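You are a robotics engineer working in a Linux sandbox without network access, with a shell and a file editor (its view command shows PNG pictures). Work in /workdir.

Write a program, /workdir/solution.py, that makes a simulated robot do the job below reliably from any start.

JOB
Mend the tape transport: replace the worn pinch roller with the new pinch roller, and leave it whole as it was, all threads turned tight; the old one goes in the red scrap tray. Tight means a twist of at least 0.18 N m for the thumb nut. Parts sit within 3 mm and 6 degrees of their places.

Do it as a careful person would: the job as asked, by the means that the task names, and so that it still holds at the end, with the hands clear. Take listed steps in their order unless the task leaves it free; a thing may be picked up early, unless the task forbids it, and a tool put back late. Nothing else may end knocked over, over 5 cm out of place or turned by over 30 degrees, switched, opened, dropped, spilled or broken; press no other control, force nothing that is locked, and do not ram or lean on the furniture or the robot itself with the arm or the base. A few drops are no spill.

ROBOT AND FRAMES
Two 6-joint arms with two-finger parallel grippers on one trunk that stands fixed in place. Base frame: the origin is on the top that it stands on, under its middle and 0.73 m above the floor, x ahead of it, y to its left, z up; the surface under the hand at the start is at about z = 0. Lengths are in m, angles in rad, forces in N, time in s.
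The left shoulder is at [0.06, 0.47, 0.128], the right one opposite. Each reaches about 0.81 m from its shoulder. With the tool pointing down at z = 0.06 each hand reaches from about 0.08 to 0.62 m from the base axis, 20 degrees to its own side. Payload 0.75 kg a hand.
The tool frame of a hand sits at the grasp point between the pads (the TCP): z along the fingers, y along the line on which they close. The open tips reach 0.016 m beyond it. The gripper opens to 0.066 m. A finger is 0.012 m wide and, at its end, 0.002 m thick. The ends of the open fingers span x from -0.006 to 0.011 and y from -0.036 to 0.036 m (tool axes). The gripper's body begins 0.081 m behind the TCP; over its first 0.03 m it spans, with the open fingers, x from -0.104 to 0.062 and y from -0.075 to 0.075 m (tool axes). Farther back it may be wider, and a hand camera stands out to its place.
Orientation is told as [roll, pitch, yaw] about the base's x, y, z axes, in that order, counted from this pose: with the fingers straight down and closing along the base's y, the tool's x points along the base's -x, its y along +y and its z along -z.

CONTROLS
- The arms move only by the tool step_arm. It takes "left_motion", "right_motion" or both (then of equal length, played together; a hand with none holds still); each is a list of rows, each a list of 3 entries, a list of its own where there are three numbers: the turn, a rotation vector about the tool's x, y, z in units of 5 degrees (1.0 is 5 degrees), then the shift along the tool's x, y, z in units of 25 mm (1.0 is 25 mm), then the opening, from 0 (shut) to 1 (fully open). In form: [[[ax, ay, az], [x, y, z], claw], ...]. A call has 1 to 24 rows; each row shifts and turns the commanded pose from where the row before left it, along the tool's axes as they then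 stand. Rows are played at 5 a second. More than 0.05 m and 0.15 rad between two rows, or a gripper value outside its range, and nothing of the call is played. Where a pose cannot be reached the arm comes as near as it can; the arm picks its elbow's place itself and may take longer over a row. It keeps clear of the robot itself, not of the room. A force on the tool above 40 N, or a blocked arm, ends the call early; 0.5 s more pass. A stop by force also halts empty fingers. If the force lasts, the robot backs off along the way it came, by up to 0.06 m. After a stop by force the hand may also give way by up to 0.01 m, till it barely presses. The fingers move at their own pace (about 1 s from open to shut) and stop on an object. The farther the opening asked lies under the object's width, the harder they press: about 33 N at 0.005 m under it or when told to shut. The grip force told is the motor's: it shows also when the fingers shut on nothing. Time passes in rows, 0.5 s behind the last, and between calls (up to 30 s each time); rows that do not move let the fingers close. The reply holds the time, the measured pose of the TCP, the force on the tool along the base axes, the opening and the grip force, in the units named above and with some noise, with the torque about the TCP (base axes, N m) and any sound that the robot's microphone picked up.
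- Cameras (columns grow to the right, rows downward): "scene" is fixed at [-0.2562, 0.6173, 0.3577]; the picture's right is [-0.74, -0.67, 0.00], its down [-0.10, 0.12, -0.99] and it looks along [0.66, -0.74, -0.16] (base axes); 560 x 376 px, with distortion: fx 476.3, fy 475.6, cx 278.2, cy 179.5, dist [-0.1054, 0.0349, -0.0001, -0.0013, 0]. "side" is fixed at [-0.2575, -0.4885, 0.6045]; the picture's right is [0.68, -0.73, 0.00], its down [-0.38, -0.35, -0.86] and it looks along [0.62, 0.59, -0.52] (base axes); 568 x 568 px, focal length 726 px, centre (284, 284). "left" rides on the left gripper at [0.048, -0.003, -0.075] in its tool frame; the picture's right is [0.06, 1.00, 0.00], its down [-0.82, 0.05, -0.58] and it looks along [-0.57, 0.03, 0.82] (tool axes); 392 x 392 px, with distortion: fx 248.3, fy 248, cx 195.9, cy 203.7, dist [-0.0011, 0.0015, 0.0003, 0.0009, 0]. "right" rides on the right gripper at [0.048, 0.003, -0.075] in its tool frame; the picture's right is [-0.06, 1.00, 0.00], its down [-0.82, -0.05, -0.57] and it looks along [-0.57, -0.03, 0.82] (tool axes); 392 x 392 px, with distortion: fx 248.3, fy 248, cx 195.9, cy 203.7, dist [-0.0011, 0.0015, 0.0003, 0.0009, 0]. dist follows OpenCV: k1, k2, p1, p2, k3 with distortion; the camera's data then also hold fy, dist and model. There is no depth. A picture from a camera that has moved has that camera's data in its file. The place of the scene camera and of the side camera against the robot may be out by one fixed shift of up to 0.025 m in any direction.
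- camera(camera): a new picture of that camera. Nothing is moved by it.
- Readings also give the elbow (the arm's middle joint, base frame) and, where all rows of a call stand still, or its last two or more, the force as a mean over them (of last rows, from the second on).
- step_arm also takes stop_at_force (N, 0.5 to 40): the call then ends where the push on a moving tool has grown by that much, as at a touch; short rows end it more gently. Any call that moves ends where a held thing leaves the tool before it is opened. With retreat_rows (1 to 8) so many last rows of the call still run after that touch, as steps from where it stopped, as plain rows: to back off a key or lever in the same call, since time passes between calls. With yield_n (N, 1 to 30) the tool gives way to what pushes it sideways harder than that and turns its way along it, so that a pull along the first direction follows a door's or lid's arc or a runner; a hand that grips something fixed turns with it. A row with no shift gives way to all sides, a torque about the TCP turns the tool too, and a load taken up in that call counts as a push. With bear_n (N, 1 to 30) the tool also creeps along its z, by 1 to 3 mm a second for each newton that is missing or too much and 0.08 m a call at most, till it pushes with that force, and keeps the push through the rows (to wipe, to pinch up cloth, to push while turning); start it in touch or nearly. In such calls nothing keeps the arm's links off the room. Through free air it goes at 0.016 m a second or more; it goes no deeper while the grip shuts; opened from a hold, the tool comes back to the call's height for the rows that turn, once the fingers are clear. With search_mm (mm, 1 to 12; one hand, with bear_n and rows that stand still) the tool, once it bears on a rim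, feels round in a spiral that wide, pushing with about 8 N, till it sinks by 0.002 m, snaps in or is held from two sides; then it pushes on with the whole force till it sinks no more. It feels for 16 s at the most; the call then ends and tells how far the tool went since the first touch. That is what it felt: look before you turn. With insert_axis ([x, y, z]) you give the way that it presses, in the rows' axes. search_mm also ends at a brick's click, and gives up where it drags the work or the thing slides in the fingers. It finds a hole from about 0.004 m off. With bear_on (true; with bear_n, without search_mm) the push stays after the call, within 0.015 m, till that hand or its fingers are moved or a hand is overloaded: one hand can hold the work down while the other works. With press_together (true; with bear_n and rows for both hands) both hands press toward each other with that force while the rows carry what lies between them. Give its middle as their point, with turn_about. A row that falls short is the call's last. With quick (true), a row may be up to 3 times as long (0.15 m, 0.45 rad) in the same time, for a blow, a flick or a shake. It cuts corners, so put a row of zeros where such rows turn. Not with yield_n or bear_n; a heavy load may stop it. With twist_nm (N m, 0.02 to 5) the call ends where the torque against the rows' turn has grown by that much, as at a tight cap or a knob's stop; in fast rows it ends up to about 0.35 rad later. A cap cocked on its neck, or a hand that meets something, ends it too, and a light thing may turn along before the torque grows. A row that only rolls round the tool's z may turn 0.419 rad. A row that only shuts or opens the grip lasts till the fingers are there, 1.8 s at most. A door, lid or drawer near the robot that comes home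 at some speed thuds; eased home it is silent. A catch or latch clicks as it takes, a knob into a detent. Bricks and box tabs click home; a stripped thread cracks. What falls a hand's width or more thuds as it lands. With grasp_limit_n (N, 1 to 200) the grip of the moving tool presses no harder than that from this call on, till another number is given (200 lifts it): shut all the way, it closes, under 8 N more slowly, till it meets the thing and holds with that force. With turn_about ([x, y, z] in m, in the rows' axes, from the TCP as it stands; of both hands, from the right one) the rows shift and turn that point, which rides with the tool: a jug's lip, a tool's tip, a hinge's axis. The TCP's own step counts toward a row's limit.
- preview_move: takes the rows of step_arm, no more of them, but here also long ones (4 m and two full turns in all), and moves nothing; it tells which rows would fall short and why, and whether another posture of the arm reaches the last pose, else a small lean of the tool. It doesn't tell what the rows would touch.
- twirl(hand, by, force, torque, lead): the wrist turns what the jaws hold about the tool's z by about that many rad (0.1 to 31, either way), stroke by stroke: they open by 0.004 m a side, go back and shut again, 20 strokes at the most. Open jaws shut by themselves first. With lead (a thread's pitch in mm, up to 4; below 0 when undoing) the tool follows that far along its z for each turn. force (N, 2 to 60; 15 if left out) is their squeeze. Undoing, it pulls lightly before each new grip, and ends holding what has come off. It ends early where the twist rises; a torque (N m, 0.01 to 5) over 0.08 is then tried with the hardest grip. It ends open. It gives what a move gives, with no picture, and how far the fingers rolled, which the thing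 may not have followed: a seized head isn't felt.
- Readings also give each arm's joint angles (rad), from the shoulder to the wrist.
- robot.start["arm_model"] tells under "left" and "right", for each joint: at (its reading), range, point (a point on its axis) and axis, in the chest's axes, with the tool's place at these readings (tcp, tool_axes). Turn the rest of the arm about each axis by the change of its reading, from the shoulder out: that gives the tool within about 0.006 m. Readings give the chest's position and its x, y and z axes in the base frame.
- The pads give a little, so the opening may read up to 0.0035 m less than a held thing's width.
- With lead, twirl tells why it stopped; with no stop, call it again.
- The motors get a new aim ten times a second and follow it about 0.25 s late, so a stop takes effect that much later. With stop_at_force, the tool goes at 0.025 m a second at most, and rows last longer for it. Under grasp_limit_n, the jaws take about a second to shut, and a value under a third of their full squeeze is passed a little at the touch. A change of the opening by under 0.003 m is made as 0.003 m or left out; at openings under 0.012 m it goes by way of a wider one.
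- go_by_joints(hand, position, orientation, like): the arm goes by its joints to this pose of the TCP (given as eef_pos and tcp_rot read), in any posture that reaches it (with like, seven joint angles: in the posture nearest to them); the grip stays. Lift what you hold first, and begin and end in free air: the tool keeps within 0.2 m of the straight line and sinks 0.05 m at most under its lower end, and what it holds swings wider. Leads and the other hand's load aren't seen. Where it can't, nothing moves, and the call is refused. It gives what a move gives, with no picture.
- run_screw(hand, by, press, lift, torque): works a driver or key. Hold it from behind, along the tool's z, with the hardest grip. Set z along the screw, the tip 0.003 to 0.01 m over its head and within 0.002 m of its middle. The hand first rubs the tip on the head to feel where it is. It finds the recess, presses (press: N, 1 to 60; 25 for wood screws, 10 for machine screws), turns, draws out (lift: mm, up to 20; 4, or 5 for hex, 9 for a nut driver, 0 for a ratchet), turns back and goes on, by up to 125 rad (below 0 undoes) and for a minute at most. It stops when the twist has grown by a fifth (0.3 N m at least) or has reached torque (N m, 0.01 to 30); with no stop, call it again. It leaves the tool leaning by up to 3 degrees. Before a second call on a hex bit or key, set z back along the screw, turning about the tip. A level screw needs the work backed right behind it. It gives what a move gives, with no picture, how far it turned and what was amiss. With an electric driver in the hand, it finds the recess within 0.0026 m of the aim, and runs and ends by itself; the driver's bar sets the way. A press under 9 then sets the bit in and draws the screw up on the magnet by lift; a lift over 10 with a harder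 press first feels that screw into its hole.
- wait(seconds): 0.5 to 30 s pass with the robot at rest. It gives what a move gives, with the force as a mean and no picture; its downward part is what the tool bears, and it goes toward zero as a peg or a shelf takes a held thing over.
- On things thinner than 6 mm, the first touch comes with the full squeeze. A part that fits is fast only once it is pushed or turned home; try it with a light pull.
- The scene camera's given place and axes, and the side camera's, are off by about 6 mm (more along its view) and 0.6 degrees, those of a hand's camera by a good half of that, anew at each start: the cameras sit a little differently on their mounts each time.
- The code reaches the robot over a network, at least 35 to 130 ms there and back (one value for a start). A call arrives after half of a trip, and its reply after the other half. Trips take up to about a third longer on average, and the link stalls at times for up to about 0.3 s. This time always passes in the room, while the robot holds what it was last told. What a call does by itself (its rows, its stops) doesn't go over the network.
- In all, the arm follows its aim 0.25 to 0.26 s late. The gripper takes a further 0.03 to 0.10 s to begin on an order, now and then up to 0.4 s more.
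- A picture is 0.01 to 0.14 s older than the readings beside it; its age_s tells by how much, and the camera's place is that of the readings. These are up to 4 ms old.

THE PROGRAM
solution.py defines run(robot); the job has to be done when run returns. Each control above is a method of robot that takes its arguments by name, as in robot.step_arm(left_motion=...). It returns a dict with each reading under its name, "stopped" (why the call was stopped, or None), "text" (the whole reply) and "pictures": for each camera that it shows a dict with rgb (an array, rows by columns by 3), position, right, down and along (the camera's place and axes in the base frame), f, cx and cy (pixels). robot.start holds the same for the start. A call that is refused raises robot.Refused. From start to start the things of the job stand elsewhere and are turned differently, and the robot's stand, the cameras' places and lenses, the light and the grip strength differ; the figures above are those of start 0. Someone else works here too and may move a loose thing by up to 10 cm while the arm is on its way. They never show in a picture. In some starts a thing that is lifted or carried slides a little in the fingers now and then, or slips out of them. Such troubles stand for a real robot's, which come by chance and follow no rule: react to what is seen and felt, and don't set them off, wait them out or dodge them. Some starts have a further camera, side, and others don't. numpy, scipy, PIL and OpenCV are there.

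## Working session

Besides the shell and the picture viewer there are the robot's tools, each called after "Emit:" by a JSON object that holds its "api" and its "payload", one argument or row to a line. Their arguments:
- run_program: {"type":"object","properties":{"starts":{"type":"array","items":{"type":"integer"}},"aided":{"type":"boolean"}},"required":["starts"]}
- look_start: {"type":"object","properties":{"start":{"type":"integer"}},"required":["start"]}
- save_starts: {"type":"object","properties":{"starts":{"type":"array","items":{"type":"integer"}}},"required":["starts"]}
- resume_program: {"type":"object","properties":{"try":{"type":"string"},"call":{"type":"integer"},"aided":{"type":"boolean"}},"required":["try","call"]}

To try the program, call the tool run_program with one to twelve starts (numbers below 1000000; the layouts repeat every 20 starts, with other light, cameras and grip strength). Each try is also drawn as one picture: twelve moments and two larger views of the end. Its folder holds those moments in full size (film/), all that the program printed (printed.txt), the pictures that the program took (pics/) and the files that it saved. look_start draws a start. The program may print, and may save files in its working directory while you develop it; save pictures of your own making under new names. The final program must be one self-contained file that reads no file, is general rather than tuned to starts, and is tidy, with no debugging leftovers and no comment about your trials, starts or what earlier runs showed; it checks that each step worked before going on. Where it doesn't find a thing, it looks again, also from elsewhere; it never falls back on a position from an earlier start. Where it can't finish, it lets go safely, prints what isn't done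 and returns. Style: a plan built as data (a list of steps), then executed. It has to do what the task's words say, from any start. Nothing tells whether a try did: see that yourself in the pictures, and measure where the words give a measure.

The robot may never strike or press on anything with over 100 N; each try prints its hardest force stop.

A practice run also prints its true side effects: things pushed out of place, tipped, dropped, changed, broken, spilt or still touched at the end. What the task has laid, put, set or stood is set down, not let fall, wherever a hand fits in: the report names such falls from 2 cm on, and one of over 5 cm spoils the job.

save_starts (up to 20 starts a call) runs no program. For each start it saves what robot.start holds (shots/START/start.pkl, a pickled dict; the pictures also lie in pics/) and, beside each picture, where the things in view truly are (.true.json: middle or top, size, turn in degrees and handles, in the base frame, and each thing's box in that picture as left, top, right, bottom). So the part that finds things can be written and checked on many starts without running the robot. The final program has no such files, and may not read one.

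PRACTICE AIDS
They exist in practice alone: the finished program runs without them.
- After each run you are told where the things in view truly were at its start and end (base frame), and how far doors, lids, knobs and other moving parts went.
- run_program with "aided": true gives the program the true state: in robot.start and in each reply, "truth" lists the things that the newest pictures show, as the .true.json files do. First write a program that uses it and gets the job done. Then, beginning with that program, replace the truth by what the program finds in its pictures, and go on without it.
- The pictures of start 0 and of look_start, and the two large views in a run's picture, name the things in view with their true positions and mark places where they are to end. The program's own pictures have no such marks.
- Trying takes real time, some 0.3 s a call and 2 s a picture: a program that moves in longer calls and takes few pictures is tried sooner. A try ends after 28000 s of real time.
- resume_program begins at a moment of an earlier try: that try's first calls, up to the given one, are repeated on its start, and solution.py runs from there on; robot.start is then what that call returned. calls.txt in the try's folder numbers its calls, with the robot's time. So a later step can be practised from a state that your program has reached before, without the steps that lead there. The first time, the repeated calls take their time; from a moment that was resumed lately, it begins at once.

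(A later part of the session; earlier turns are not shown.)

```bash
cd /workdir; cat core.py
```

```text
import cv2
import numpy as np
from scipy.spatial.transform import Rotation

# ---------------------------------------------------------------- poses

DOWN = np.diag([-1.0, 1.0, -1.0])
inv = np.linalg.inv


def turn(vector):
    return cv2.Rodrigues(np.asarray(vector, float))[0]


def turn_vector(matrix):
    return Rotation.from_matrix(matrix).as_rotvec()


def pose(position=(0, 0, 0), axes=np.eye(3)):
    result = np.eye(4)
    result[:3, :3], result[:3, 3] = axes, position
    return result


def level(x, y, z, yaw=0.0):
    return pose((x, y, z), turn((0, 0, yaw)))


def hand(x, y, z, yaw=0.0):
    """A tool pose with the fingers straight down."""
    return level(x, y, z, yaw) @ pose(axes=DOWN)


def yaw_of(frame):
    return np.arctan2(-frame[0, 1], frame[1, 1])


def nudged(frame, change):
    """The frame shifted by change[:3] and turned about its origin by change[3:]."""
    return pose(frame[:3, 3] + change[:3], turn(change[3:]) @ frame[:3, :3])


def difference(goal, frame):
    return np.r_[goal[:3, 3] - frame[:3, 3], turn_vector(goal[:3, :3] @ frame[:3, :3].T)]


def carry(frame, points):
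    return np.asarray(points) @ frame[:3, :3].T + frame[:3, 3]


def spread(shift, angle):
    """Covariance of a pose from the deviations of its three shifts and three turns."""
    return np.diag(np.r_[np.broadcast_to(shift, 3), np.broadcast_to(angle, 3)] ** 2)


# ---------------------------------------------------------------- shapes


class Box:
    def __init__(self, x, y, size_x, size_y, foot, top, step=0.004, drawn=True):
        self.low = np.array([x - size_x / 2, y - size_y / 2, foot])
        self.high = np.array([x + size_x / 2, y + size_y / 2, top])
        self.step, self.drawn = step, drawn

    def edges(self, eye):
        """Points and directions along the edges that face the eye."""
        ends, facing = (self.low, self.high), (eye < self.low, eye > self.high)
        found = []
        for along, b, c in ((0, 1, 2), (1, 0, 2), (2, 0, 1)):
            count = max(1, int((self.high - self.low)[along] / self.step))
            for i, j in ((0, 0), (0, 1), (1, 0), (1, 1)):
                if facing[i][b] or facing[j][c]:
                    line = np.zeros((count, 6))
                    line[:, :3] = self.low + np.outer((np.arange(count) + 0.5) / count, self.high - self.low)
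                    line[:, b], line[:, c], line[:, 3 + along] = ends[i][b], ends[j][c], 1
                    found.append(line)
        return np.vstack(found)

    def hides(self, eye, points):
        ray = points - eye + 1e-9
        a, b = (self.low - eye) / ray, (self.high - eye) / ray
        enter, leave = np.minimum(a, b).max(1), np.maximum(a, b).min(1)
        return (enter < leave) & (enter < 0.997) & (leave > 0)


class Disc:
    """An upright cylinder; rings are the radii of further circles on its top."""

    def __init__(self, x, y, radius, foot, top, rings=(), drawn=True):
        self.middle, self.radius, self.foot, self.top = np.array([x, y]), radius, foot, top
        self.rings, self.drawn = rings, drawn

    def edges(self, eye):
        def circle(radius, z, angles):
            c, s = np.cos(angles), np.sin(angles)
            return np.c_[self.middle[0] + radius * c, self.middle[1] + radius * s, z + 0 * c, -s, c, 0 * c]

        def around(radius):
            return np.linspace(0, 2 * np.pi, int(12 + 2200 * radius), endpoint=False)

        found = [circle(r, self.top, around(r)) for r in (self.radius, *self.rings)]
        away = eye[:2] - self.middle
        if np.hypot(*away) > 1.2 * self.radius:
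            toward, half = np.arctan2(away[1], away[0]), np.arccos(self.radius / np.hypot(*away))
            angles = around(self.radius) - np.pi
            found.append(circle(self.radius, self.foot, toward + angles[np.abs(angles) < half]))
            for z in np.arange(self.foot + 0.002, self.top - 0.001, 0.003):
                sides = circle(self.radius, z, toward + np.array([-half, half]))
                sides[:, 3:] = 0, 0, 1
                found.append(sides)
        return np.vstack(found)

    def hides(self, eye, points):
        ray, start = points - eye + 1e-9, eye[:2] - self.middle
        a, b = (ray[:, :2] ** 2).sum(1), ray[:, :2] @ start
        root = np.sqrt(np.maximum(b * b - a * (start @ start - (0.98 * self.radius) ** 2), 0))
        z0, z1 = (self.foot - eye[2]) / ray[:, 2], (self.top - eye[2]) / ray[:, 2]
        enter = np.maximum((-b - root) / a, np.minimum(z0, z1))
        leave = np.minimum((-b + root) / a, np.maximum(z0, z1))
        return (enter < leave) & (enter < 0.997) & (leave > 0)


class Body:
    def __init__(self, name, shapes, frame=np.eye(4)):
        self.name, self.shapes, self.frame = name, shapes, frame

    def edges(self, eye, frame=None):
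        frame = self.frame if frame is None else frame
        eye = carry(inv(frame), eye)
        found = np.vstack([s.edges(eye) for s in self.shapes if s.drawn])
        found = found[~np.any([s.hides(eye, found[:, :3]) for s in self.shapes], 0)]
        return np.c_[carry(frame, found[:, :3]), found[:, 3:] @ frame[:3, :3].T]

    def hides(self, eye, points):
        back = inv(self.frame)
        eye, points = carry(back, eye), carry(back, points)
        return np.any([s.hides(eye, points) for s in self.shapes], 0)


# ---------------------------------------------------------------- pictures

TIP = 0.0164


def finger_outline(opening):
    """Edges near both fingertips in the tool's frame, each with the finger on its left."""
    found = []
    for side in (-1, 1):
        y = side * opening / 2
        for start, way, steps, sense in (
                ((0.0086, y, TIP), (-1, 0, 0), np.linspace(0.002, 0.0075, 8), 1),
                ((-0.00086, y, TIP), (-0.2255, side * 0.03, -1), np.linspace(0.002, 0.016, 10), 1),
                ((0.0086, y + side * 0.0033, TIP), (0.2526, side * 0.251, -1), np.linspace(0.002, 0.012, 10), -1)):
            found.append(np.c_[start + np.outer(steps, way), np.tile(way, (len(steps), 1)) * -side * sense])
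    return np.vstack(found)


class View:
    """One picture of a hand camera. `camera` is its pose in the transport's frame."""

    def __init__(self, picture):
        self.rgb = picture["rgb"]
        self.image = cv2.GaussianBlur(self.rgb.astype(np.float32), (0, 0), 0.7)
        self.focal = np.array([picture["f"], picture.get("fy", picture["f"])])
        self.centre = np.array([picture["cx"], picture["cy"]])
        self.dist = np.array(picture.get("dist", np.zeros(5)), float)
        axes = np.array([picture["right"], picture["down"], picture["along"]]).T
        self.told = pose(picture["position"], turn(turn_vector(axes)))
        self.camera = self.told
        self.free = np.ones(self.rgb.shape[:2], bool)

    def project(self, points, camera=None):
        seen = carry(inv(self.camera if camera is None else camera), points)
        x, y = (seen[..., i] / np.maximum(seen[..., 2], 1e-3) for i in (0, 1))
        k1, k2, p1, p2, k3 = self.dist
        r2 = np.minimum(x * x + y * y, 4)
        gain = 1 + r2 * (k1 + r2 * (k2 + r2 * k3))
        return self.centre + self.focal * np.stack([x * gain + 2 * p1 * x * y + p2 * (r2 + 2 * x * x),
                                                    y * gain + 2 * p2 * x * y + p1 * (r2 + 2 * y * y)], -1)

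    def shows(self, pixels):
        height, width = self.free.shape
        u, v = pixels[..., 0], pixels[..., 1]
        inside = (u > 2) & (v > 2) & (u < width - 3) & (v < height - 3)
        return inside & self.free[np.where(inside, v, 0).astype(int), np.where(inside, u, 0).astype(int)]

    def sample(self, pixels):
        pixels = np.asarray(pixels, np.float32)
        return cv2.remap(self.image, pixels[..., 0], pixels[..., 1], cv2.INTER_LINEAR,
                         borderMode=cv2.BORDER_REPLICATE)

    def hide_fingers(self, mount, opening):
        covered = np.zeros(self.free.shape, np.uint8)
        for side in (-1, 1):
            finger = [(0.0095, 0, TIP), (-0.001, 0, TIP), (0.009, 0.002, TIP), (-0.001, 0.002, TIP),
                      (-0.021, 0.001, -0.06), (-0.021, 0.022, -0.06), (0.023, 0.002, -0.04), (0.023, 0.017, -0.04)]
            knuckle = [(x, y, z) for x, z in ((0.02, -0.034), (0.033, -0.044), (0.03, -0.052), (0.0, -0.06))
                       for y in (0.002, 0.03)]
            for corners in (finger, knuckle):
                corners = (np.array(corners) + (0, opening / 2, 0)) * (1, side, 1)
                outline = np.clip(self.project(corners, mount), -3000, 3000).astype(np.int32)
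                cv2.fillConvexPoly(covered, cv2.convexHull(outline), 1)
        self.free = cv2.dilate(covered, np.ones((7, 7))) == 0

    def crossings(self, pixels, normals, reach, dark_to_light=False):
        """Offsets and strengths of the colour steps along each normal."""
        offsets = np.arange(-reach - 1.5, reach + 1.6, 0.5)
        along = normals[:, ::-1] * (-1, 1)
        line = pixels[:, None] + offsets[:, None] * normals[:, None]
        profile = sum(self.sample(line + t * along[:, None]) for t in (-1.5, 0, 1.5)) / 3
        change = profile[:, 4:] - profile[:, :-4]
        grey = change.mean(2)
        if dark_to_light:
            size = np.maximum(grey, 0)
        else:
            size = np.sqrt(grey ** 2 + 1.5 * ((change - grey[..., None]) ** 2).sum(2))
        before, here, after = size[:, :-2], size[:, 1:-1], size[:, 2:]
        strength = here / (2 * np.sqrt(profile[:, 3:-3].mean(2) + 6))
        strength *= (here >= before) & (here > after) & (strength > 0.3)
        fine = np.clip(0.25 * (before - after) / np.minimum(before - 2 * here + after, -1e-6), -0.5, 0.5)
        return offsets[3:-3] + fine, np.minimum(strength, 1.5)

    def align(self, outline, guess, covariance, reaches, start=None, moves_camera=False, **options):
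        """Fits a pose so that the edges given by outline(pose) lie on the picture's edges."""
        prior, frame = inv(covariance), guess if start is None else start
        for reach in reaches:
            camera = frame if moves_camera else self.camera
            edges = outline(frame)
            pixels = self.project(edges[:, :3], camera)
            visible = self.shows(pixels)
            edges, pixels = edges[visible], pixels[visible]
            if len(edges) < 8:
                return Fit(guess, covariance, np.zeros((0, 2)), np.zeros(0, bool))
            points = edges[:, :3]
            along = self.project(points + 1e-5 * edges[:, 3:], camera) - pixels
            normals = along[:, ::-1] * (1, -1) / (np.linalg.norm(along, axis=1, keepdims=True) + 1e-12)
            offsets, strength = self.crossings(pixels, normals, reach, **options)
            slope = np.stack([((self.project(points + 1e-5 * e, camera) - pixels) * normals).sum(1) / 1e-5
                              for e in np.eye(3)], 1)
            slope = np.c_[slope, np.cross(points - frame[:3, 3], slope)] * (-1 if moves_camera else 1)
            drift, change = difference(frame, guess), np.zeros(6)
            for scale in np.geomspace(0.6 * reach, max(0.7, reach / 6), 6):
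                weights = strength * np.exp(-0.5 * ((offsets - (slope @ change)[:, None]) / scale) ** 2)
                total = weights.sum(1)
                aim = (weights * offsets).sum(1) / (total + 1e-9)
                trust = total / (total + 0.15) / max(scale, 1.2) ** 2
                information = slope.T @ (trust[:, None] * slope) + prior
                change = np.linalg.solve(information, slope.T @ (trust * aim) - prior @ drift)
            frame = nudged(frame, change)
        return Fit(frame, inv(information), pixels + normals * (slope @ change)[:, None], total > 0.2)

    def search(self, outline, guess, covariance, tries, reaches=(12, 7, 4, 3), **options):
        """The best of several fits that begin at poses scattered about the guess."""
        scatter = np.random.default_rng(0).multivariate_normal(np.zeros(6), covariance, tries)
        fits = [self.align(outline, guess, covariance, (4, 3), **options)]
        fits += [self.align(outline, guess, covariance, reaches, nudged(guess, change * (i > 0)), **options)
                 for i, change in enumerate(scatter)]

        def merit(fit):
            drift = difference(fit.frame, guess)
            return 2 * fit.hits.sum() - len(fit.hits) - drift @ np.linalg.solve(covariance, drift)
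        return max(fits, key=merit)


class Fit:
    def __init__(self, frame, covariance, pixels, hits):
        self.frame, self.covariance, self.pixels, self.hits = frame, covariance, pixels, hits
        self.support = hits.mean() if len(hits) else 0.0


def unhidden(edges, eye, bodies):
    for body in bodies:
        edges = edges[~body.hides(eye, edges[:, :3])]
    return edges


# ---------------------------------------------------------------- arms

JOINTS = [0, 1, 3, 4, 5, 6]
FULL_OPENING = 0.066
DEAD_BAND = np.array([0.003, 0.0145, 0.007, 0.003, 0.005, 0.003])
STIFFNESS = np.array([43, 265, 227, 10.4, 37, 10.4])
ROLL_STEP = 0.415
WANDER = spread(0.0007, 0.003)


class Arm:
    """One arm, steered in the transport's frame.

    Its `errors` are learnt from its pictures: offsets of the joints, of the camera's mount and of
    the transport's place, and a remainder that holds only near the present pose.
    """

    def __init__(self, robot, side):
        self.robot, self.side = robot, side
        start = robot.start
        model = start["arm_model"][side]
        chest = pose(start["chest position"], np.array(start["chest axes"], float).T)
        self.zero = np.array(model["at"])[JOINTS]
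        self.limits = np.array(model["range"])[JOINTS]
        self.axes = np.array(model["axis"])[JOINTS] @ chest[:3, :3].T
        self.axes /= np.linalg.norm(self.axes, axis=1, keepdims=True)
        self.pivots = carry(chest, np.array(model["point"])[JOINTS])
        self.home = chest @ pose(model["tcp"], turn(turn_vector(np.array(model["tool_axes"]).T)))
        self.roll_sense = np.sign(self.axes[5] @ self.home[:3, 2])
        self.note(start)
        self.told_mount = self.mount = None
        self.strain = np.zeros(6)
        self.claw = self.opening / FULL_OPENING
        self.place_at(np.eye(4), spread(0.001, 0.001))

    # kinematics

    def forward(self, joints):
        """The tool's pose in the base frame and its Jacobian."""
        frame, axes, pivots = np.eye(4), [], []
        for axis, pivot, angle in zip(self.axes, self.pivots, joints - self.zero):
            axes.append(frame[:3, :3] @ axis)
            pivots.append(carry(frame, pivot))
            rotation = turn(axis * angle)
            frame = frame @ pose(pivot - rotation @ pivot, rotation)
        frame = frame @ self.home
        return frame, np.c_[np.cross(axes, frame[:3, 3] - pivots), axes].T

    def true_pose(self, joints, errors=None):
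        """The tool's pose in the transport's frame and its Jacobian."""
        errors = self.errors if errors is None else errors
        frame, jacobian = self.forward(joints + errors[:6])
        back = inv(nudged(self.site, errors[12:18]))
        frame = nudged(back @ frame @ nudged(np.eye(4), errors[6:12]), errors[18:])
        return frame, np.kron(np.eye(2), back[:3, :3]) @ jacobian

    @staticmethod
    def solve(model, goal, joints):
        """Joints at which model(joints) is the goal, and whether they were found."""
        for _ in range(40):
            frame, jacobian = model(joints)
            miss = difference(goal, frame)
            if np.abs(miss).max() < 1e-5:
                return joints, True
            step = np.linalg.solve(jacobian.T @ jacobian + 1e-5 * np.eye(6), jacobian.T @ miss)
            joints = joints + step * min(1, 0.3 / np.abs(step).max())
        return joints, False

    @property
    def tool(self):
        return self.true_pose(self.joints)[0]

    # readings

    def note(self, reply):
        self.reply = reply
        axes = Rotation.from_euler("xyz", reply[self.side + "_tcp_rot"]).as_matrix() @ DOWN
        self.told = pose(reply[self.side + "_eef_pos"], axes)
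        self.joints = self.solve(self.forward, self.told, np.array(reply[self.side + "_joint angles"])[JOINTS])[0]
        self.opening = reply[self.side + "_gripper_width"]

    def place_at(self, site, doubt):
        """Starts the error model anew, with the transport at `site` in the base frame."""
        self.site, self.errors, self.last_seen = site, np.zeros(24), None
        joint_doubt = 0.03 ** 2 * np.eye(6)
        shift = self.forward(self.joints)[1][:3]
        gain = joint_doubt @ shift.T @ inv(shift @ joint_doubt @ shift.T + 0.007 ** 2 * np.eye(3))
        self.doubt = np.zeros((24, 24))
        for i, block in enumerate((joint_doubt - gain @ shift @ joint_doubt, spread(0.0004, 0.006), doubt, WANDER)):
            self.doubt[6 * i:6 * i + 6, 6 * i:6 * i + 6] = block

    def picture(self):
        view = View(self.robot.camera(camera=self.side)["pictures"][self.side])
        if self.told_mount is None:
            self.told_mount = self.mount = inv(self.told) @ view.told
        view.joints = self.solve(self.forward, view.told @ inv(self.told_mount), self.joints)[0]
        view.camera = self.true_pose(view.joints)[0] @ self.mount
        view.hide_fingers(self.mount, self.opening)
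        return view

    def find_fingers(self, view):
        """Measures where the camera truly sits against the fingertips."""
        view.free[:] = True
        edges = finger_outline(self.opening)
        fit = view.search(lambda _: edges, self.told_mount, spread(0.003, 1e-5), 6,
                          moves_camera=True, dark_to_light=True)
        if fit.support > 0.8:
            self.mount = fit.frame
        view.camera = self.true_pose(view.joints)[0] @ self.mount
        view.hide_fingers(self.mount, self.opening)
        return fit

    def expect(self, view):
        """Slope of the camera's pose with the errors, and the doubt about that pose."""
        here = self.true_pose(view.joints)[0]
        if self.last_seen is not None:
            keep = np.exp(-np.linalg.norm(difference(here, self.last_seen) * np.repeat([1, 0.1], 3)) / 0.1) * 0.9
            fade = np.r_[np.ones(18), np.full(6, keep)]
            self.errors, self.doubt = self.errors * fade, self.doubt * np.outer(fade, fade)
            self.doubt[18:, 18:] += (1 - keep ** 2) * WANDER
        self.last_seen = here
        view.camera = self.true_pose(view.joints)[0] @ self.mount
        slope = np.stack([difference(self.true_pose(view.joints, self.errors + 1e-5 * e)[0] @ self.mount, view.camera)
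                          for e in np.eye(24)], 1) / 1e-5
        return slope, slope @ self.doubt @ slope.T

    def learn(self, view, slope, doubt, fit):
        gain = self.doubt @ slope.T @ inv(doubt)
        self.doubt = self.doubt - gain @ (doubt - fit.covariance) @ gain.T
        for _ in range(3):
            self.errors = self.errors + gain @ difference(fit.frame, self.true_pose(view.joints)[0] @ self.mount)
        view.camera = fit.frame

    # motion

    def sag(self, joints):
        return np.array([0, -0.04 * abs(self.forward(joints)[1][2, 1]), 0, 0, 0, 0])

    def command(self, joints, strain):
        """The pose to ask for so that the soft joints come to rest at `joints`."""
        return self.forward(joints + strain + self.sag(joints))[0]

    def play(self, track, touching=False, boldness=1.0, roll_step=ROLL_STEP, **options):
        """Leads the joints through the track, pushing each through its dead band first.

        The track holds joint angles, and plain numbers where the opening is to change.
        """
        began = last = self.joints
        asked, rows = self.command(last, self.strain), []
        strain, moving = np.clip(self.strain, -DEAD_BAND, DEAD_BAND), np.zeros(6)
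        for entry in [last] * bool(np.any(strain != self.strain)) + list(track):
            if np.isscalar(entry):
                self.claw = float(np.clip(entry / FULL_OPENING, 0, 1))
                rows.append([[0, 0, 0], [0, 0, 0], self.claw])
                continue
            way = entry - last
            rolls_only = way[5] and not way[:5].any()
            if not rolls_only:
                push = np.clip(np.abs(way) / 0.001, 0, 1)
                strain = strain + boldness * push * (np.sign(way) * DEAD_BAND - strain)
                moving = np.where(push > 0.5, np.sign(way), moving)
            goal = self.command(entry, strain)
            step = inv(asked) @ goal
            if rolls_only:
                shift, angle = np.zeros(3), np.array([0, 0, way[5] * self.roll_sense])
                parts = np.ceil(abs(way[5]) / roll_step)
            else:
                shift, angle = step[:3, 3], turn_vector(step[:3, :3])
                parts = max(1, np.ceil(np.linalg.norm(shift) / 0.049), np.ceil(np.linalg.norm(angle) / 0.148))
            for i in range(int(parts)):
                rows.append([(np.degrees(angle / parts) / 5).tolist(),
                             (turn(-angle * i / parts) @ shift / parts / 0.025).tolist(), self.claw])
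            asked, last = goal, entry
        for first in range(0, len(rows), 24):
            self.note(self.robot.step_arm(**{self.side + "_motion": rows[first:first + 24]}, **options))
            if self.reply["stopped"]:
                self.strain = np.zeros(6)
                return False
        self.strain = strain + last - self.joints
        if not touching:
            slid = (np.abs(self.joints - began) > 0.002) & (moving != 0)
            self.strain = np.where(slid, moving * DEAD_BAND, np.clip(self.strain, -DEAD_BAND, DEAD_BAND))
        return True

    def reach(self, goal, near=None):
        """Joints that put the tool at the goal."""
        joints, reached = self.solve(self.true_pose, goal, self.joints if near is None else near)
        if not reached:
            raise Trouble(f"the {self.side} arm cannot reach {goal[:3, 3].round(3)}")
        return joints

    def track(self, legs):
        """Joints, row by row, along straight legs given as (tool pose, speed)."""
        frame, joints, track = self.tool, self.joints, []
        for goal, speed in legs:
            shift = goal[:3, 3] - frame[:3, 3]
            swing = (yaw_of(goal) - yaw_of(frame) + np.pi) % (2 * np.pi) - np.pi
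            wrist = self.reach(pose(goal[:3, 3], frame[:3, :3]), joints)[5] - self.roll_sense * swing
            if abs(wrist) > 3.03:
                swing += 2 * np.pi * self.roll_sense * np.sign(wrist)
            lean = turn_vector(turn((0, 0, -swing)) @ goal[:3, :3] @ frame[:3, :3].T)
            length = max(np.linalg.norm(shift) / (0.2 * speed), (abs(swing) + np.linalg.norm(lean)) / 0.135)
            count = max(1, int(np.ceil(length)))
            steps = np.ones(count) if count < 3 else np.r_[0.5, np.ones(count - 1), 0.4, 0.1]
            for part in np.cumsum(steps) / steps.sum():
                axes = turn((0, 0, part * swing)) @ turn(part * lean) @ frame[:3, :3]
                joints = self.reach(pose(frame[:3, 3] + part * shift, axes), joints)
                track.append(joints)
            frame = goal
        return track

    def move(self, *legs, opening=None, rest=1, **options):
        if opening is not None:
            self.claw = float(np.clip(opening / FULL_OPENING, 0, 1))
        track = self.track(legs)
        return self.play(track + track[-1:] * rest, **options)

    def settle(self, goal, within=0.0005, height_within=0.0015, rounds=4):
        """Trims the tool onto the goal, mostly with the joints that stick least."""
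        weights = np.array([1, 1, within / height_within, 0.04, 0.04, 0.15])
        for attempt in range(rounds):
            frame, jacobian = self.true_pose(self.joints)
            miss = difference(goal, frame)
            if (np.hypot(*miss[:2]) < within and abs(miss[2]) < height_within
                    and np.hypot(*miss[3:5]) < 0.025 and abs(miss[5]) < 10 * within):
                return
            options = []
            for used in ([0, 4, 5], [0, 1, 4, 5], [0, 1, 2, 3, 4, 5]):
                step = np.zeros(6)
                step[used] = np.linalg.lstsq(weights[:, None] * jacobian[:, used], weights * miss, rcond=None)[0]
                options.append((np.linalg.norm(weights * (miss - jacobian @ step)) + 0.6 * within * len(used), step))
            step = min(options, key=lambda option: option[0])[1]
            self.play([self.joints + 0.9 * step], boldness=0.9 ** attempt)

    def loaded(self, force, rows=3):
        """A track that makes the hand bear straight up (or down, below zero) with this force."""
        bend = self.true_pose(self.joints)[1][2] * force / STIFFNESS * (0, 1, 1, 0, 0, 0)
        return [self.joints + bend * (i + 1) / rows for i in range(rows)]

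    def rolled(self, angle, joints=None):
        """The joints with the wrist alone set to this angle, counted anticlockwise from above."""
        return np.r_[(self.joints if joints is None else joints)[:5], -self.roll_sense * angle]

    @property
    def wrist(self):
        return -self.roll_sense * self.joints[5]

    def grip(self, opening, **options):
        return self.play([opening], touching=True, **options)


class Trouble(Exception):
    """A step could not be done."""
```

```bash
cd /workdir; cat exp006.py; cat dev.py tools.py fake.py mont.py; cat solution.py
```

```text
import sys,os; sys.path.insert(0,'/workdir')
from core import *
from dev import *
np.set_printoptions(precision=1,suppress=True,linewidth=200)
def run(robot):
    robot=Log(robot)
    try: go(robot)
    except Trouble as e: robot.say('TROUBLE',e);print(e)
    finally: robot.save()
def go(R):
    variant=int(os.getcwd().split('start')[-1])
    Y=R.truth('tape transport')[0][0][1]
    seen={}
    def remember():
        for n in('new pinch roller','red scrap tray'):
            if R.truth(n): seen[n]=R.truth(n)[0]
    remember()
    A={h:Arm(R,h) for h in('left','right')};L,Rr=A['left'],A['right']
    for a in A.values(): a.place_at(level(.335,Y,0),spread((.005,.005,.002),(.004,.004,.01)))
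    P={'cover':Body('head cover',[Box(0,0,.056,.208,0,.012,.005)],level(0,0,.099)),
       'shield':Body('head shield',[Box(0,0,.052,.2,0,.004,.005)],level(0,0,.081)),
       'cap':Body('roller cap',[Disc(0,0,.012,0,.011)],level(-.014,-.028,.065)),
       'worn':Body('worn pinch roller',[Disc(0,0,.017,0,.016)],level(-.014,-.028,.048))}
    for s,y in(('L',.082),('R',-.082)):
        P['nut'+s]=Body('thumb nut',[Disc(0,0,.0137,.003,.014,(.0035,))],level(0,y,.111))
        P['spacer'+s]=Body('cover spacer',[Disc(0,0,.009,0,.014)],level(0,y,.085))
    SEAT={k:P[k].frame for k in P};SEAT['new']=SEAT['worn']
    F=[Body('board',[Box(0,0,.32,.66,0,.009,.012)]),Body('deck',[Box(0,0,.15,.24,.009,.045,.006)]+[Disc(0,y,.011,.045,.081) for y in(.082,-.082)]+[Disc(0,y,.003,.081,.122,drawn=False) for y in(.082,-.082)])]
    moved=set();held={};looked={}
    GRASP={'cover':(.002,.012,.056),'shield':(.0065,.015,.036),'cap':(.002,.011,.024),'worn':(.004,.016,.034),'new':(.004,.016,.034)}
    for s in'LR': GRASP['nut'+s]=(.004,.014,.028);GRASP['spacer'+s]=(.003,.014,.018)
    def look(a,tag,tries=1):
        v=a.picture();remember()
        if tries>1: a.find_fingers(v)
        for k,(b,G) in held.items(): P[k].frame=b.tool@G
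        B=F+list(P.values());D=F+[P[k] for k in P if k not in moved]
        out=lambda C:np.vstack([unhidden(b.edges(C[:3,3]),C[:3,3],[o for o in B if o is not b]) for b in D])
        sl,d=a.expect(v);f=v.search(out,v.camera,d,tries,moves_camera=True);e=difference(f.frame@inv(a.mount),v.camera@inv(a.mount))
        if f.support>.6 and len(f.hits)>30: a.learn(v,sl,d,f)
        R.mark(tag,dict(camera=v.camera,mount=a.mount,opening=a.opening,parts={k:P[k].frame for k in P},held=list(held),side=a.side,moved=moved,tool=a.tool))
        R.say('look',tag,e[:3]*1e3,round(f.support,2),len(f.hits))
    force=lambda a:(a.reply[a.side+'_contact_force'],a.reply[a.side+'_torque'][2],a.reply['stopped'])
    def go_to(a,goal,tag,**k):
        m=difference(goal,a.tool)*1e3;a.settle(goal,**k);R.say(tag,'miss',m[:3],'->',difference(goal,a.tool)*1e3)
    up=lambda f,d:nudged(f,np.array([0,0,d,0,0,0]))
    def over(a,goal,opening=None,z=.155):
        t=a.tool;legs=[]
        if t[2,3]<z-.01: legs.append((up(t,z-t[2,3]),.1))
        legs.append((up(goal,max(z-goal[2,3],0)),.2))
        if goal[2,3]<z: legs.append((goal,.12))
        a.move(*legs,opening=opening);R.say('over miss',difference(goal,a.tool)*1e3,a.reply['stopped'],a.opening)
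    def around(a,k,yaw=0.,off=.0025):
        tipz,top,width=GRASP[k]
        x,y,z=P[k].frame[:3,3];g=hand(x,y,z+tipz+TIP,yaw)@pose((-off,0,0));hov=up(g,top-tipz+.007)
        over(a,hov,min(.066,width+.012));look(a,k+' hover');go_to(a,hov,'hover',within=.001,height_within=.004)
        a.move((g,.04));look(a,k+' around');go_to(a,g,'around');return g
    def take(a,k,yaw=0.,off=.0025):
        g=around(a,k,yaw,off);f=P[k].frame
        a.grip(0);R.say('grip',a.opening,difference(g,a.tool)*1e3);moved.add(k)
        G=inv(a.tool)@f;G[1,3]=0
        G[:3,:3]=inv(hand(0,0,0,yaw))[:3,:3]@f[:3,:3];held[k]=(a,G);look(a,k+' gripped')
        if a.opening<.005: raise Trouble('empty '+k)
    def lift(a,k,z):
        t=a.tool;g=up(t,z-(t@held[k][1])[2,3]);a.move((g,.03));R.say('lift',a.opening,difference(g,a.tool)*1e3,force(a));look(a,k+' lifted');R.say(R.truth(P[k].name))
        if a.opening<.005: raise Trouble('lost '+k)
    def release(a,k,t):
        P[k].frame=a.tool@held[k][1];del held[k];a.grip(min(.066,a.opening+.012));a.move((up(t,.02),.06),(up(t,.05),.1))
    def park(a,k,x,y,yaw=0.,z=.009):
        G=held[k][1];t=hand(0,0,0,yaw);t[:3,3]=np.array([x,y,z])-(t@G)[:3,3]
        over(a,up(t,.008));look(a,k+' low');a.move((up(t,-.002),.02),touching=True);R.say('down',difference(t,a.tool)*1e3,force(a))
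        release(a,k,t);f=P[k].frame;P[k].frame=level(f[0,3],f[1,3],z,yaw_of(f));look(a,k+' parked');R.say(P[k].frame[:3,3]*1e3+(335,Y*1e3,0),R.truth(P[k].name))
    def peck(a,k,t,entry,o,depth=.008):
        g=nudged(t,np.array([o[0],o[1],entry+.004-SEAT[k][2,3],0,0,0]));a.move((up(g,.004),.04),(g,.02));look(a,k+' test');go_to(a,g,'test',height_within=.002)
        g=up(g,-.004-depth);a.move((g,.015),touching=True);m=difference(g,a.tool);R.say('PECK',k,o,m*1e3,force(a));look(a,k+' tested');R.say(R.truth(P[k].name))
        return m[2]>-.004
    def tolerance(a,k,entry,offs):
        t=SEAT[k]@inv(held[k][1])
        for o in offs: peck(a,k,t,entry,np.array(o)*1e-3)
        a.move((up(a.tool,.02),.04))
    RING=[(0,0)]+[(r*np.cos(u),r*np.sin(u)) for r in(.0013,.0026) for u in np.array([0,3,1,4,2,5])*np.pi/3]
    def fit_on(a,k,entry,yaw=0.,press=.003):
        G=held[k][1];t=SEAT[k]@inv(G)
        if k not in('cover','shield'): t=hand(0,0,0,yaw);t[:3,3]=SEAT[k][:3,3]-(t@G)[:3,3]
        over(a,up(t,entry+.012-SEAT[k][2,3]));look(a,k+' above')
        for o in RING[:9]:
            if peck(a,k,t,entry,o): break
        else: raise Trouble('no fit '+k)
        a.move((up(t,-press),.03),touching=True);R.say('SEAT',k,difference(t,a.tool)*1e3,force(a));look(a,k+' seated');R.say(R.truth(P[k].name))
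        release(a,k,t);P[k].frame=SEAT[k];look(a,k+' left');R.say(R.truth(P[k].name))
    END=2.9
    def wrist_to(a,g,w):
        return g@pose(axes=turn((0,0,-(w+a.roll_sense*a.reach(pose(g[:3,3],a.tool[:3,:3]))[5]) + (yaw_of(g)-yaw_of(a.tool)))))
    def back(a,centre,z,w):
        "open, correct the place, roll back"
        yaw=yaw_of(a.tool);q=a.reach(hand(*centre,z,yaw));q[5]=a.joints[5]
        opt={}
        if variant==6 and not a.__dict__.get('noquick'): opt=dict(quick=True,roll_step=.8)
        try: a.play([a.joints,.036,q,a.rolled(w,q)],**opt)
        except R.Refused as e:
            R.say('REFUSED',e);a.noquick=True;a.claw=0;a.play([a.joints,.036,q,a.rolled(w,q)])
    def undo(a,k):
        c=SEAT[k][:2,3];z=.115+TIP;done=0
        for i in range(16):
            t0=a.tool;w0=a.wrist;q=a.reach(up(t0,.004));t1=time.time()
            a.play([.02,q,a.rolled(END,q)],touching=True);done+=a.wrist-w0
            rise=a.tool[2,3]-t0[2,3];R.say('stroke',i,round(done/6.283,2),'z0',round((t0[2,3]-z)*1e3,1),'xy',(t0[:2,3]-c)*1e3,(a.tool[:2,3]-c)*1e3,'rise',round(rise*1e3,1),a.opening,force(a),round(time.time()-t1))
            if i in(0,1,5) or i>7 or rise>.0028: look(a,k+' stroke');R.say(R.truth('thumb nut'))
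            if rise>.0028:
                t=a.tool;a.move((up(t,.005),.02),touching=True);R.say('pull',(a.tool[2,3]-t[2,3])*1e3,force(a))
                if a.tool[2,3]-t[2,3]>.003: break
            z=.115+TIP+done/6.283*.001;t1=time.time();back(a,c,z,-END);R.say('back',round(time.time()-t1),round(a.wrist,2))
            if i<2 or np.hypot(*(a.tool[:2,3]-c))>.0012: look(a,k+' back');go_to(a,hand(*c,z,yaw_of(a.tool)),'back',height_within=.002)
        else: raise Trouble('nut')
        moved.add(k);G=inv(t0)@level(*c,z-TIP-.004+.0);G[1,3]=0;G[:3,:3]=DOWN;held[k]=(a,G)
    def do_up(a,k,limit):
        c=SEAT[k][:2,3];G=held[k][1];a.play([a.rolled(END)]);yaw=yaw_of(a.tool);t=hand(0,0,0,yaw);t[:3,3]=SEAT[k][:3,3]-(t@G)[:3,3]
        for o in RING[:5]:
            peck(a,k,t,.122,o,.005);t0=a.tool;q=a.reach(up(t0,-.004))
            a.play([q,a.rolled(-END,q)],touching=True,twist_nm=.15);t1=a.tool;R.say('start',(t1[2,3]-t0[2,3])*1e3,a.wrist,force(a));look(a,k+' started');R.say(R.truth('thumb nut'))
            a.move((up(t1,.006),.02),touching=True);r=a.tool[2,3]-t1[2,3];R.say('pull',r*1e3,force(a))
            if r<.003: break
            a.play([a.rolled(END)])
        else: raise Trouble('no thread')
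        del held[k];P[k].frame=SEAT[k];done=5.8
        for i in range(16):
            z=max(.111,.122-done/6.283*.001)+.004+TIP;back(a,c,z,END)
            if i<1 or np.hypot(*(a.tool[:2,3]-c))>.0012: look(a,k+' back');go_to(a,hand(*c,z,yaw_of(a.tool)),'back',height_within=.002)
            w0=a.wrist;t0=a.tool;t1=time.time();a.play([.02,a.rolled(-END)],touching=True,twist_nm=.12,grasp_limit_n=limit);done+=w0-a.wrist
            R.say('stroke',i,round(done/6.283,2),'z0',round((t0[2,3]-z)*1e3,1),'xy',(t0[:2,3]-c)*1e3,a.opening,a.reply[a.side+'_grip_force'],round(a.wrist,3),force(a),round(time.time()-t1));look(a,k+' stroke');R.say(R.truth('thumb nut'))
            if a.reply['stopped']:
                R.say(a.reply['text'])
                if done>8*6.283: break
        back(a,c,.115+TIP,1.5);a.grip(0,grasp_limit_n=200)
        for tq in(.1,.2,.3,.45,.6,.9,1.3):
            w0=a.wrist;t0=force(a);a.play([a.rolled(a.wrist-.48)],touching=True,roll_step=.02,twist_nm=tq);R.say('TIGHT',tq,round(a.wrist-w0,3),t0,force(a),a.opening,[l for l in a.reply['text'].split('\n') if not l.startswith(('left','right','chest','t:'))]);look(a,k+' tight');R.say(R.truth('thumb nut'))
            if variant!=5 and tq==.3: break
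        a.grip(.04);a.move((up(a.tool,.04),.08))
    Rr.move((hand(-.05,-.26,.2),.2));look(Rr,'first',20)
    L.move((hand(-.02,.15,.22),.2));look(L,'first',20);L.move((hand(0,.09,.19,-1.57),.2));look(L,'second')
    ra=L
    if Y<.06: ra=Rr
    def away(a=L): over(a,hand(-.04,.25 if a is L else -.27,.2),z=.17)
    for k,a,spot in(('nutL',L,(-.13,.29)),('nutR',ra,(-.13,.235) if ra is L else(0,-.17))):
        if a is Rr: away();Rr.move((hand(-.03,-.14,.18,1.2),.2));look(Rr,'second')
        around(a,k,-1.57 if a is L else 1.57,off=0);undo(a,k);lift(a,k,.135)
        if variant in(5,6): do_up(a,k,10 if variant==5 else 200);return
        park(a,k,*spot)
        if a is Rr: away(Rr)
    OFF=[(0,0),(1,0),(0,1.5),(-2,0),(0,-3)]
    take(L,'cover',-np.pi/2);lift(L,'cover',.135)
    if variant==8: tolerance(L,'cover',.122,OFF)
    park(L,'cover',.01,.285)
    for k,a,spot in(('spacerL',L,(-.13,.18)),('spacerR',ra,(-.13,.125) if ra is L else(-.06,-.17))):
        if a is Rr: away()
        x,y=P[k].frame[:2,3];over(a,hand(x,y,.16),.03);look(a,k+' high')
        take(a,k);lift(a,k,.135)
        if variant==3 and k=='spacerL': tolerance(L,k,.122,OFF)
        park(a,k,*spot)
        if a is Rr: away(Rr)
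    over(L,hand(-.05,.03,.15),.066);look(L,'shield front')
    take(L,'shield',-np.pi/2);lift(L,'shield',.135)
    if variant==3: tolerance(L,'shield',.122,OFF)
    park(L,'shield',.01,.195)
    for g in(hand(-.03,.02,.15),hand(0,.05,.155,-1.57)):
        over(L,g,.066);look(L,'bare')
    take(L,'cap');lift(L,'cap',.1)
    if variant==8: tolerance(L,'cap',.074,OFF)
    park(L,'cap',-.13,.07)
    take(L,'worn');lift(L,'worn',.09)
    if variant in(3,8):
        tolerance(L,'worn',.074,OFF);park(L,'worn',-.125,-.02)
        for g in(hand(-.014,-.028,.11),hand(-.03,-.01,.13),hand(-.014,-.01,.15,-1.57),hand(-.09,.01,.1,-.4),hand(-.06,.2,.2),hand(-.12,.2,.12)):
            over(L,g,.066,z=.15);look(L,'empty')
        return
    H=(-.125,-Y+.005);park(L,'worn',*H);away();away(Rr);look(Rr,'right');over(Rr,hand(H[0]+.02,H[1]-.02,.13));look(Rr,'right')
    take(Rr,'worn');lift(Rr,'worn',.06);c=np.array(seen['red scrap tray'][0])-(.335,Y,0);park(Rr,'worn',c[0],c[1],0.8,.013)
    c=np.array(seen['new pinch roller'][0])-(.335,Y,0);over(Rr,hand(c[0],c[1],.12),.066);look(Rr,'new high');c=np.array(seen['new pinch roller'][0])-(.335,Y,0)
    P['new']=Body('new pinch roller',[Disc(0,0,.017,0,.016)],level(c[0],c[1],c[2]-.008));moved.add('new')
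    take(Rr,'new');lift(Rr,'new',.06);park(Rr,'new',*H);away(Rr)
    take(L,'new');lift(L,'new',.06);fit_on(L,'new',.074)
    take(L,'cap');lift(L,'cap',.06);fit_on(L,'cap',.074,press=.008)
    take(L,'shield');lift(L,'shield',.06);fit_on(L,'shield',.122)
    for k,a in(('spacerR',ra),('spacerL',L)):
        if a is Rr: away()
        take(a,k);lift(a,k,.06);fit_on(a,k,.122)
        if a is Rr: away(Rr)
    take(L,'cover');lift(L,'cover',.06);fit_on(L,'cover',.122)
import numpy as np, pickle, time, json
class Log:
    """records every call; log.pkl = list of (name,args,reply,wall seconds)"""
    def __init__(s,robot):
        s.robot=robot;s.start=robot.start;s.Refused=robot.Refused;s.log=[('start',{},robot.start,0)];s.out=open('log.txt','w')
    def __getattr__(s,n):
        def f(**k):
            t=time.time();r=getattr(s.robot,n)(**k);s.log.append((n,k,r,time.time()-t))
            if len(s.log)%25==0: s.save()
            return r
        return f
    def mark(s,tag,data=None): s.log.append(('mark',{'tag':tag},pickle.loads(pickle.dumps(data)),0))
    def say(s,*a):
        t=[l[2]['t'] for l in s.log if l[0]!='mark' and 't' in l[2]][-1]
        print('c%d t%.0f'%(sum(l[0]!='mark' for l in s.log)-1,t),*a,file=s.out,flush=True)
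    def truth(s,name):
        T=[l[2]['truth'] for l in s.log if l[0]!='mark' and 'truth' in l[2]]
        return [(t['centre'],t['yaw'],t['tilt']) for t in T[-1] if t['name']==name] if T else []
    def save(s): pickle.dump(s.log,open('log.pkl','wb'))
class Replay:
    """offline stand-in for the robot: hands out the recorded replies"""
    def __init__(s,path): s.log=pickle.load(open(path+'/log.pkl','rb'));s.start=s.log[0][2];s.next=None
    def camera(s,camera): return s.next
def draw(view,fits,k=2,rot=True):
    import cv2
    im=view.rgb[...,::-1].copy();im[~view.free]=im[~view.free]//2+(40,0,0)
    im=cv2.resize(im,None,fx=k,fy=k,interpolation=cv2.INTER_CUBIC)
    for f in fits:
        for u,g in zip(f.pixels,f.hits): cv2.circle(im,tuple(np.round((u+.5)*k-.5).astype(int).tolist()),1,(0,255,0) if g else (0,0,255),-1)
    return cv2.rotate(im,cv2.ROTATE_180) if rot else im
from core import *
from dev import *
from mont import mont
import sys
np.set_printoptions(precision=2,suppress=True,linewidth=200)
def shots(run):
    "list of (call number, tag, picture, mark data)"
    L=pickle.load(open(run+'/log.pkl','rb'));out=[];c=-1
    for n,a,r,t in L:
        if n!='mark': c+=1
        if n=='camera': out.append([c,'',r['pictures'][a['camera']],None])
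        if n=='mark' and out and out[-1][3] is None: out[-1][1]=a['tag'];out[-1][3]=r
    return out
def show(run,sel,cols=4,k=1.2,out='v/a.png'):
    S=[s for s in shots(run) if sel(s)]
    mont([cv2.rotate(s[2]['rgb'][...,::-1].copy(),cv2.ROTATE_180) for s in S],out,cols,k,['%d %s'%(s[0],s[1]) for s in S])
"""kinematic stand-in to catch coding errors: no contacts"""
import pickle,sys,os,json,glob,numpy as np
sys.path.insert(0,'/workdir')
from core import *
class Fake:
    class Refused(Exception): pass
    def __init__(s,n):
        s.start=pickle.load(open('/workdir/shots/%d/start.pkl'%n,'rb'));T={}
        for f in glob.glob('/workdir/shots/%d/pics/*.true.json'%n):
            for t in json.load(open(f))['things']:
                if 'centre' in t:T[(t['name'],tuple(t['centre']))]=t
        s.start['truth']=list(T.values());s.A={h:Arm(s,h) for h in('left','right')};s.r=dict(s.start);s.C={h:s.A[h].told for h in s.A};s.q={h:s.A[h].joints for h in s.A};s.t=0
        s.M={h:inv(s.C[h])@View(s.start['pictures'][h]).told for h in s.A}
    def step_arm(s,**k):
        r=dict(s.r);r['stopped']=None;r['text']=''
        for h in s.A:
            rows=k.get(h+'_motion')
            if not rows: continue
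            assert len(rows)<=24
            for tr,sh,cl in rows:
                tr=np.radians(np.array(tr)*5);sh=np.array(sh)*.025
                pure=not sh.any() and not tr[:2].any()
                if np.linalg.norm(sh)>.05 or np.linalg.norm(tr)>(.419 if pure else .15): raise s.Refused('row %s %s'%(tr,sh))
                s.C[h]=s.C[h]@pose(sh,turn(tr));a=s.A[h];qc,ok=a.solve(a.forward,s.C[h],s.q[h]);assert ok
                qc=qc-a.sag(qc);s.q[h]=np.clip(s.q[h],qc-DEAD_BAND,qc+DEAD_BAND)
                if (s.q[h]<a.limits[:,0]).any() or (s.q[h]>a.limits[:,1]).any(): print('LIMIT',h,s.q[h])
            f=a.forward(s.q[h])[0];r[h+'_eef_pos']=f[:3,3];r[h+'_tcp_rot']=Rotation.from_matrix(f[:3,:3]@DOWN).as_euler('xyz')
            r[h+'_joint angles']=np.insert(s.q[h],2,0);r[h+'_gripper_width']=max(cl*.066,.02);s.t+=len(rows)*.2+.6
        r['t']=s.t;s.r=r;return r
    def camera(s,camera):
        p=dict(s.start['pictures'][camera]);c=s.A[camera].forward(s.q[camera])[0]@s.M[camera]
        p.update(position=c[:3,3],right=c[:3,0],down=c[:3,1],along=c[:3,2],rgb=p['rgb']*0);return {'pictures':{camera:p},'truth':s.start['truth']}
if __name__=='__main__':
    n=int(sys.argv[1]);os.makedirs('/tmp/f_start%d'%n,exist_ok=True);os.chdir('/tmp/f_start%d'%n)
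    import solution;solution.run(Fake(n))
import sys,cv2,numpy as np
def mont(files,out,cols,scale=1.0,labels=None):
    ims=[cv2.imread(f) if isinstance(f,str) else f for f in files]
    ims=[cv2.resize(i,None,fx=scale,fy=scale,interpolation=cv2.INTER_CUBIC if scale>1 else cv2.INTER_AREA) for i in ims]
    h=max(i.shape[0] for i in ims);w=max(i.shape[1] for i in ims)
    rows=(len(ims)+cols-1)//cols
    M=np.zeros((rows*h,cols*w,3),np.uint8)
    for k,i in enumerate(ims):
        r,c=divmod(k,cols);M[r*h:r*h+i.shape[0],c*w:c*w+i.shape[1]]=i
        lab=labels[k] if labels else (files[k][-28:] if isinstance(files[k],str) else str(k))
        cv2.putText(M,lab,(c*w+3,r*h+14),0,0.45,(0,255,255),1)
    cv2.imwrite(out,M)
if __name__=='__main__':
    mont(sys.argv[4:],sys.argv[1],int(sys.argv[2]),float(sys.argv[3]))
import sys,os; sys.path.insert(0,'/workdir')
from core import *
from dev import *
np.set_printoptions(precision=1,suppress=True,linewidth=200)
def run(robot):
    robot=Log(robot)
    robot.start={**pickle.load(open('/workdir/shots/0/start.pkl','rb')),**robot.start};robot.log[0]=('start',{},robot.start,0)
    try: go(robot)
    except Trouble as e: robot.say('TROUBLE',e);print(e)
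    finally: robot.save()
def go(R):
    A={h:Arm(R,h) for h in('left','right')};L,Rr=A['left'],A['right']
    for a in A.values(): a.place_at(level(.332,.092,0,.035),spread((.005,.005,.002),(.004,.004,.02)))
    P={'cap':Body('roller cap',[Disc(0,0,.012,0,.011)],level(-.014,-.028,.065)),
       'worn':Body('worn pinch roller',[Disc(0,0,.017,0,.016)],level(-.014,-.028,.048))}
    F=[Body('deck',[Box(0,0,.15,.24,.009,.045,.006)]+[Disc(0,y,.011,.077,.081) for y in(.082,-.082)]+[Disc(0,y,.0025,.081,.122) for y in(.082,-.082)])]
    moved=set();held={}
    def look(a,tag,tries=1):
        v=a.picture()
        if tries>1: a.find_fingers(v)
        B=F+list(P.values());D=F+[P[k] for k in P if k not in moved]
        out=lambda C:np.vstack([unhidden(b.edges(C[:3,3]),C[:3,3],[o for o in B if o is not b]) for b in D])
        sl,d=a.expect(v);f=v.search(out,v.camera,d,tries,moves_camera=True);e=difference(f.frame@inv(a.mount),v.camera@inv(a.mount))
        if f.support>.6 and len(f.hits)>30 and not moved: a.learn(v,sl,d,f)
        if f.support<.6 and not moved: raise Trouble('fit')
        R.mark(tag,dict(camera=v.camera,mount=a.mount,opening=a.opening,side=a.side,tool=a.tool))
        R.say(tag,round(f.support,2),R.truth('roller cap'),R.truth('tape transport'))
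    force=lambda a:(a.reply[a.side+'_contact_force'],a.reply.get(a.side+'_mean force'),a.reply[a.side+'_torque'][2],a.opening,[l for l in a.reply['text'].split('\n') if not l.startswith(('left','right','chest','t:'))])
    up=lambda f,d:nudged(f,np.array([0,0,d,0,0,0]))
    look(L,'first',40);L.move((hand(-.04,0,.16),.1));look(L,'second',5)
    g=hand(-.014,-.028,.066+TIP)@pose((-.003,0,0))
    L.move((up(g,.018),.1),opening=.04);look(L,'hover');L.settle(up(g,.018));L.move((g,.03));look(L,'around');L.settle(g,height_within=.0007)
    L.grip(0);moved.add('cap');R.say('grip',difference(g,L.tool)*1e3,force(L));look(L,'gripped');t0=L.tool
    def pull(tag,forces):
        for F_ in forces:
            tr=L.loaded(F_);L.play(tr+tr[-1:],touching=True);R.say(tag,F_,difference(L.tool,t0)*1e3,force(L));look(L,tag)
            if L.reply['stopped']: return False
            if R.truth('roller cap')[0][0][2]>.073: return R.truth('tape transport')[0][2]==0
    for d in(-.2,-.3):
        w=L.wrist;L.play([L.rolled(w+d)],touching=True,roll_step=.06,twist_nm=.2);R.say('twist',d,round(L.wrist-w,2),difference(L.tool,t0)[:3]*1e3,force(L));look(L,'twist')
        if L.reply['stopped']: break
    t0=L.tool
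    if pull('pull',(5,8,11,14,17,20,23,26,30)):
        L.move((up(L.tool,.02),.03));look(L,'off');return
    moved.clear();L.move((up(g,.03),.05),opening=.046);look(L,'again',5)
    g=hand(-.014,-.028,.05+TIP)@pose((-.004,0,0));L.settle(up(g,.046));L.move((g,.03));look(L,'around');L.settle(g,height_within=.001)
    L.grip(0);moved.add('cap');R.say('grip',difference(g,L.tool)*1e3,force(L));t0=L.tool
    pull('pull roller',(8,12,15,18,21,24,28))
```

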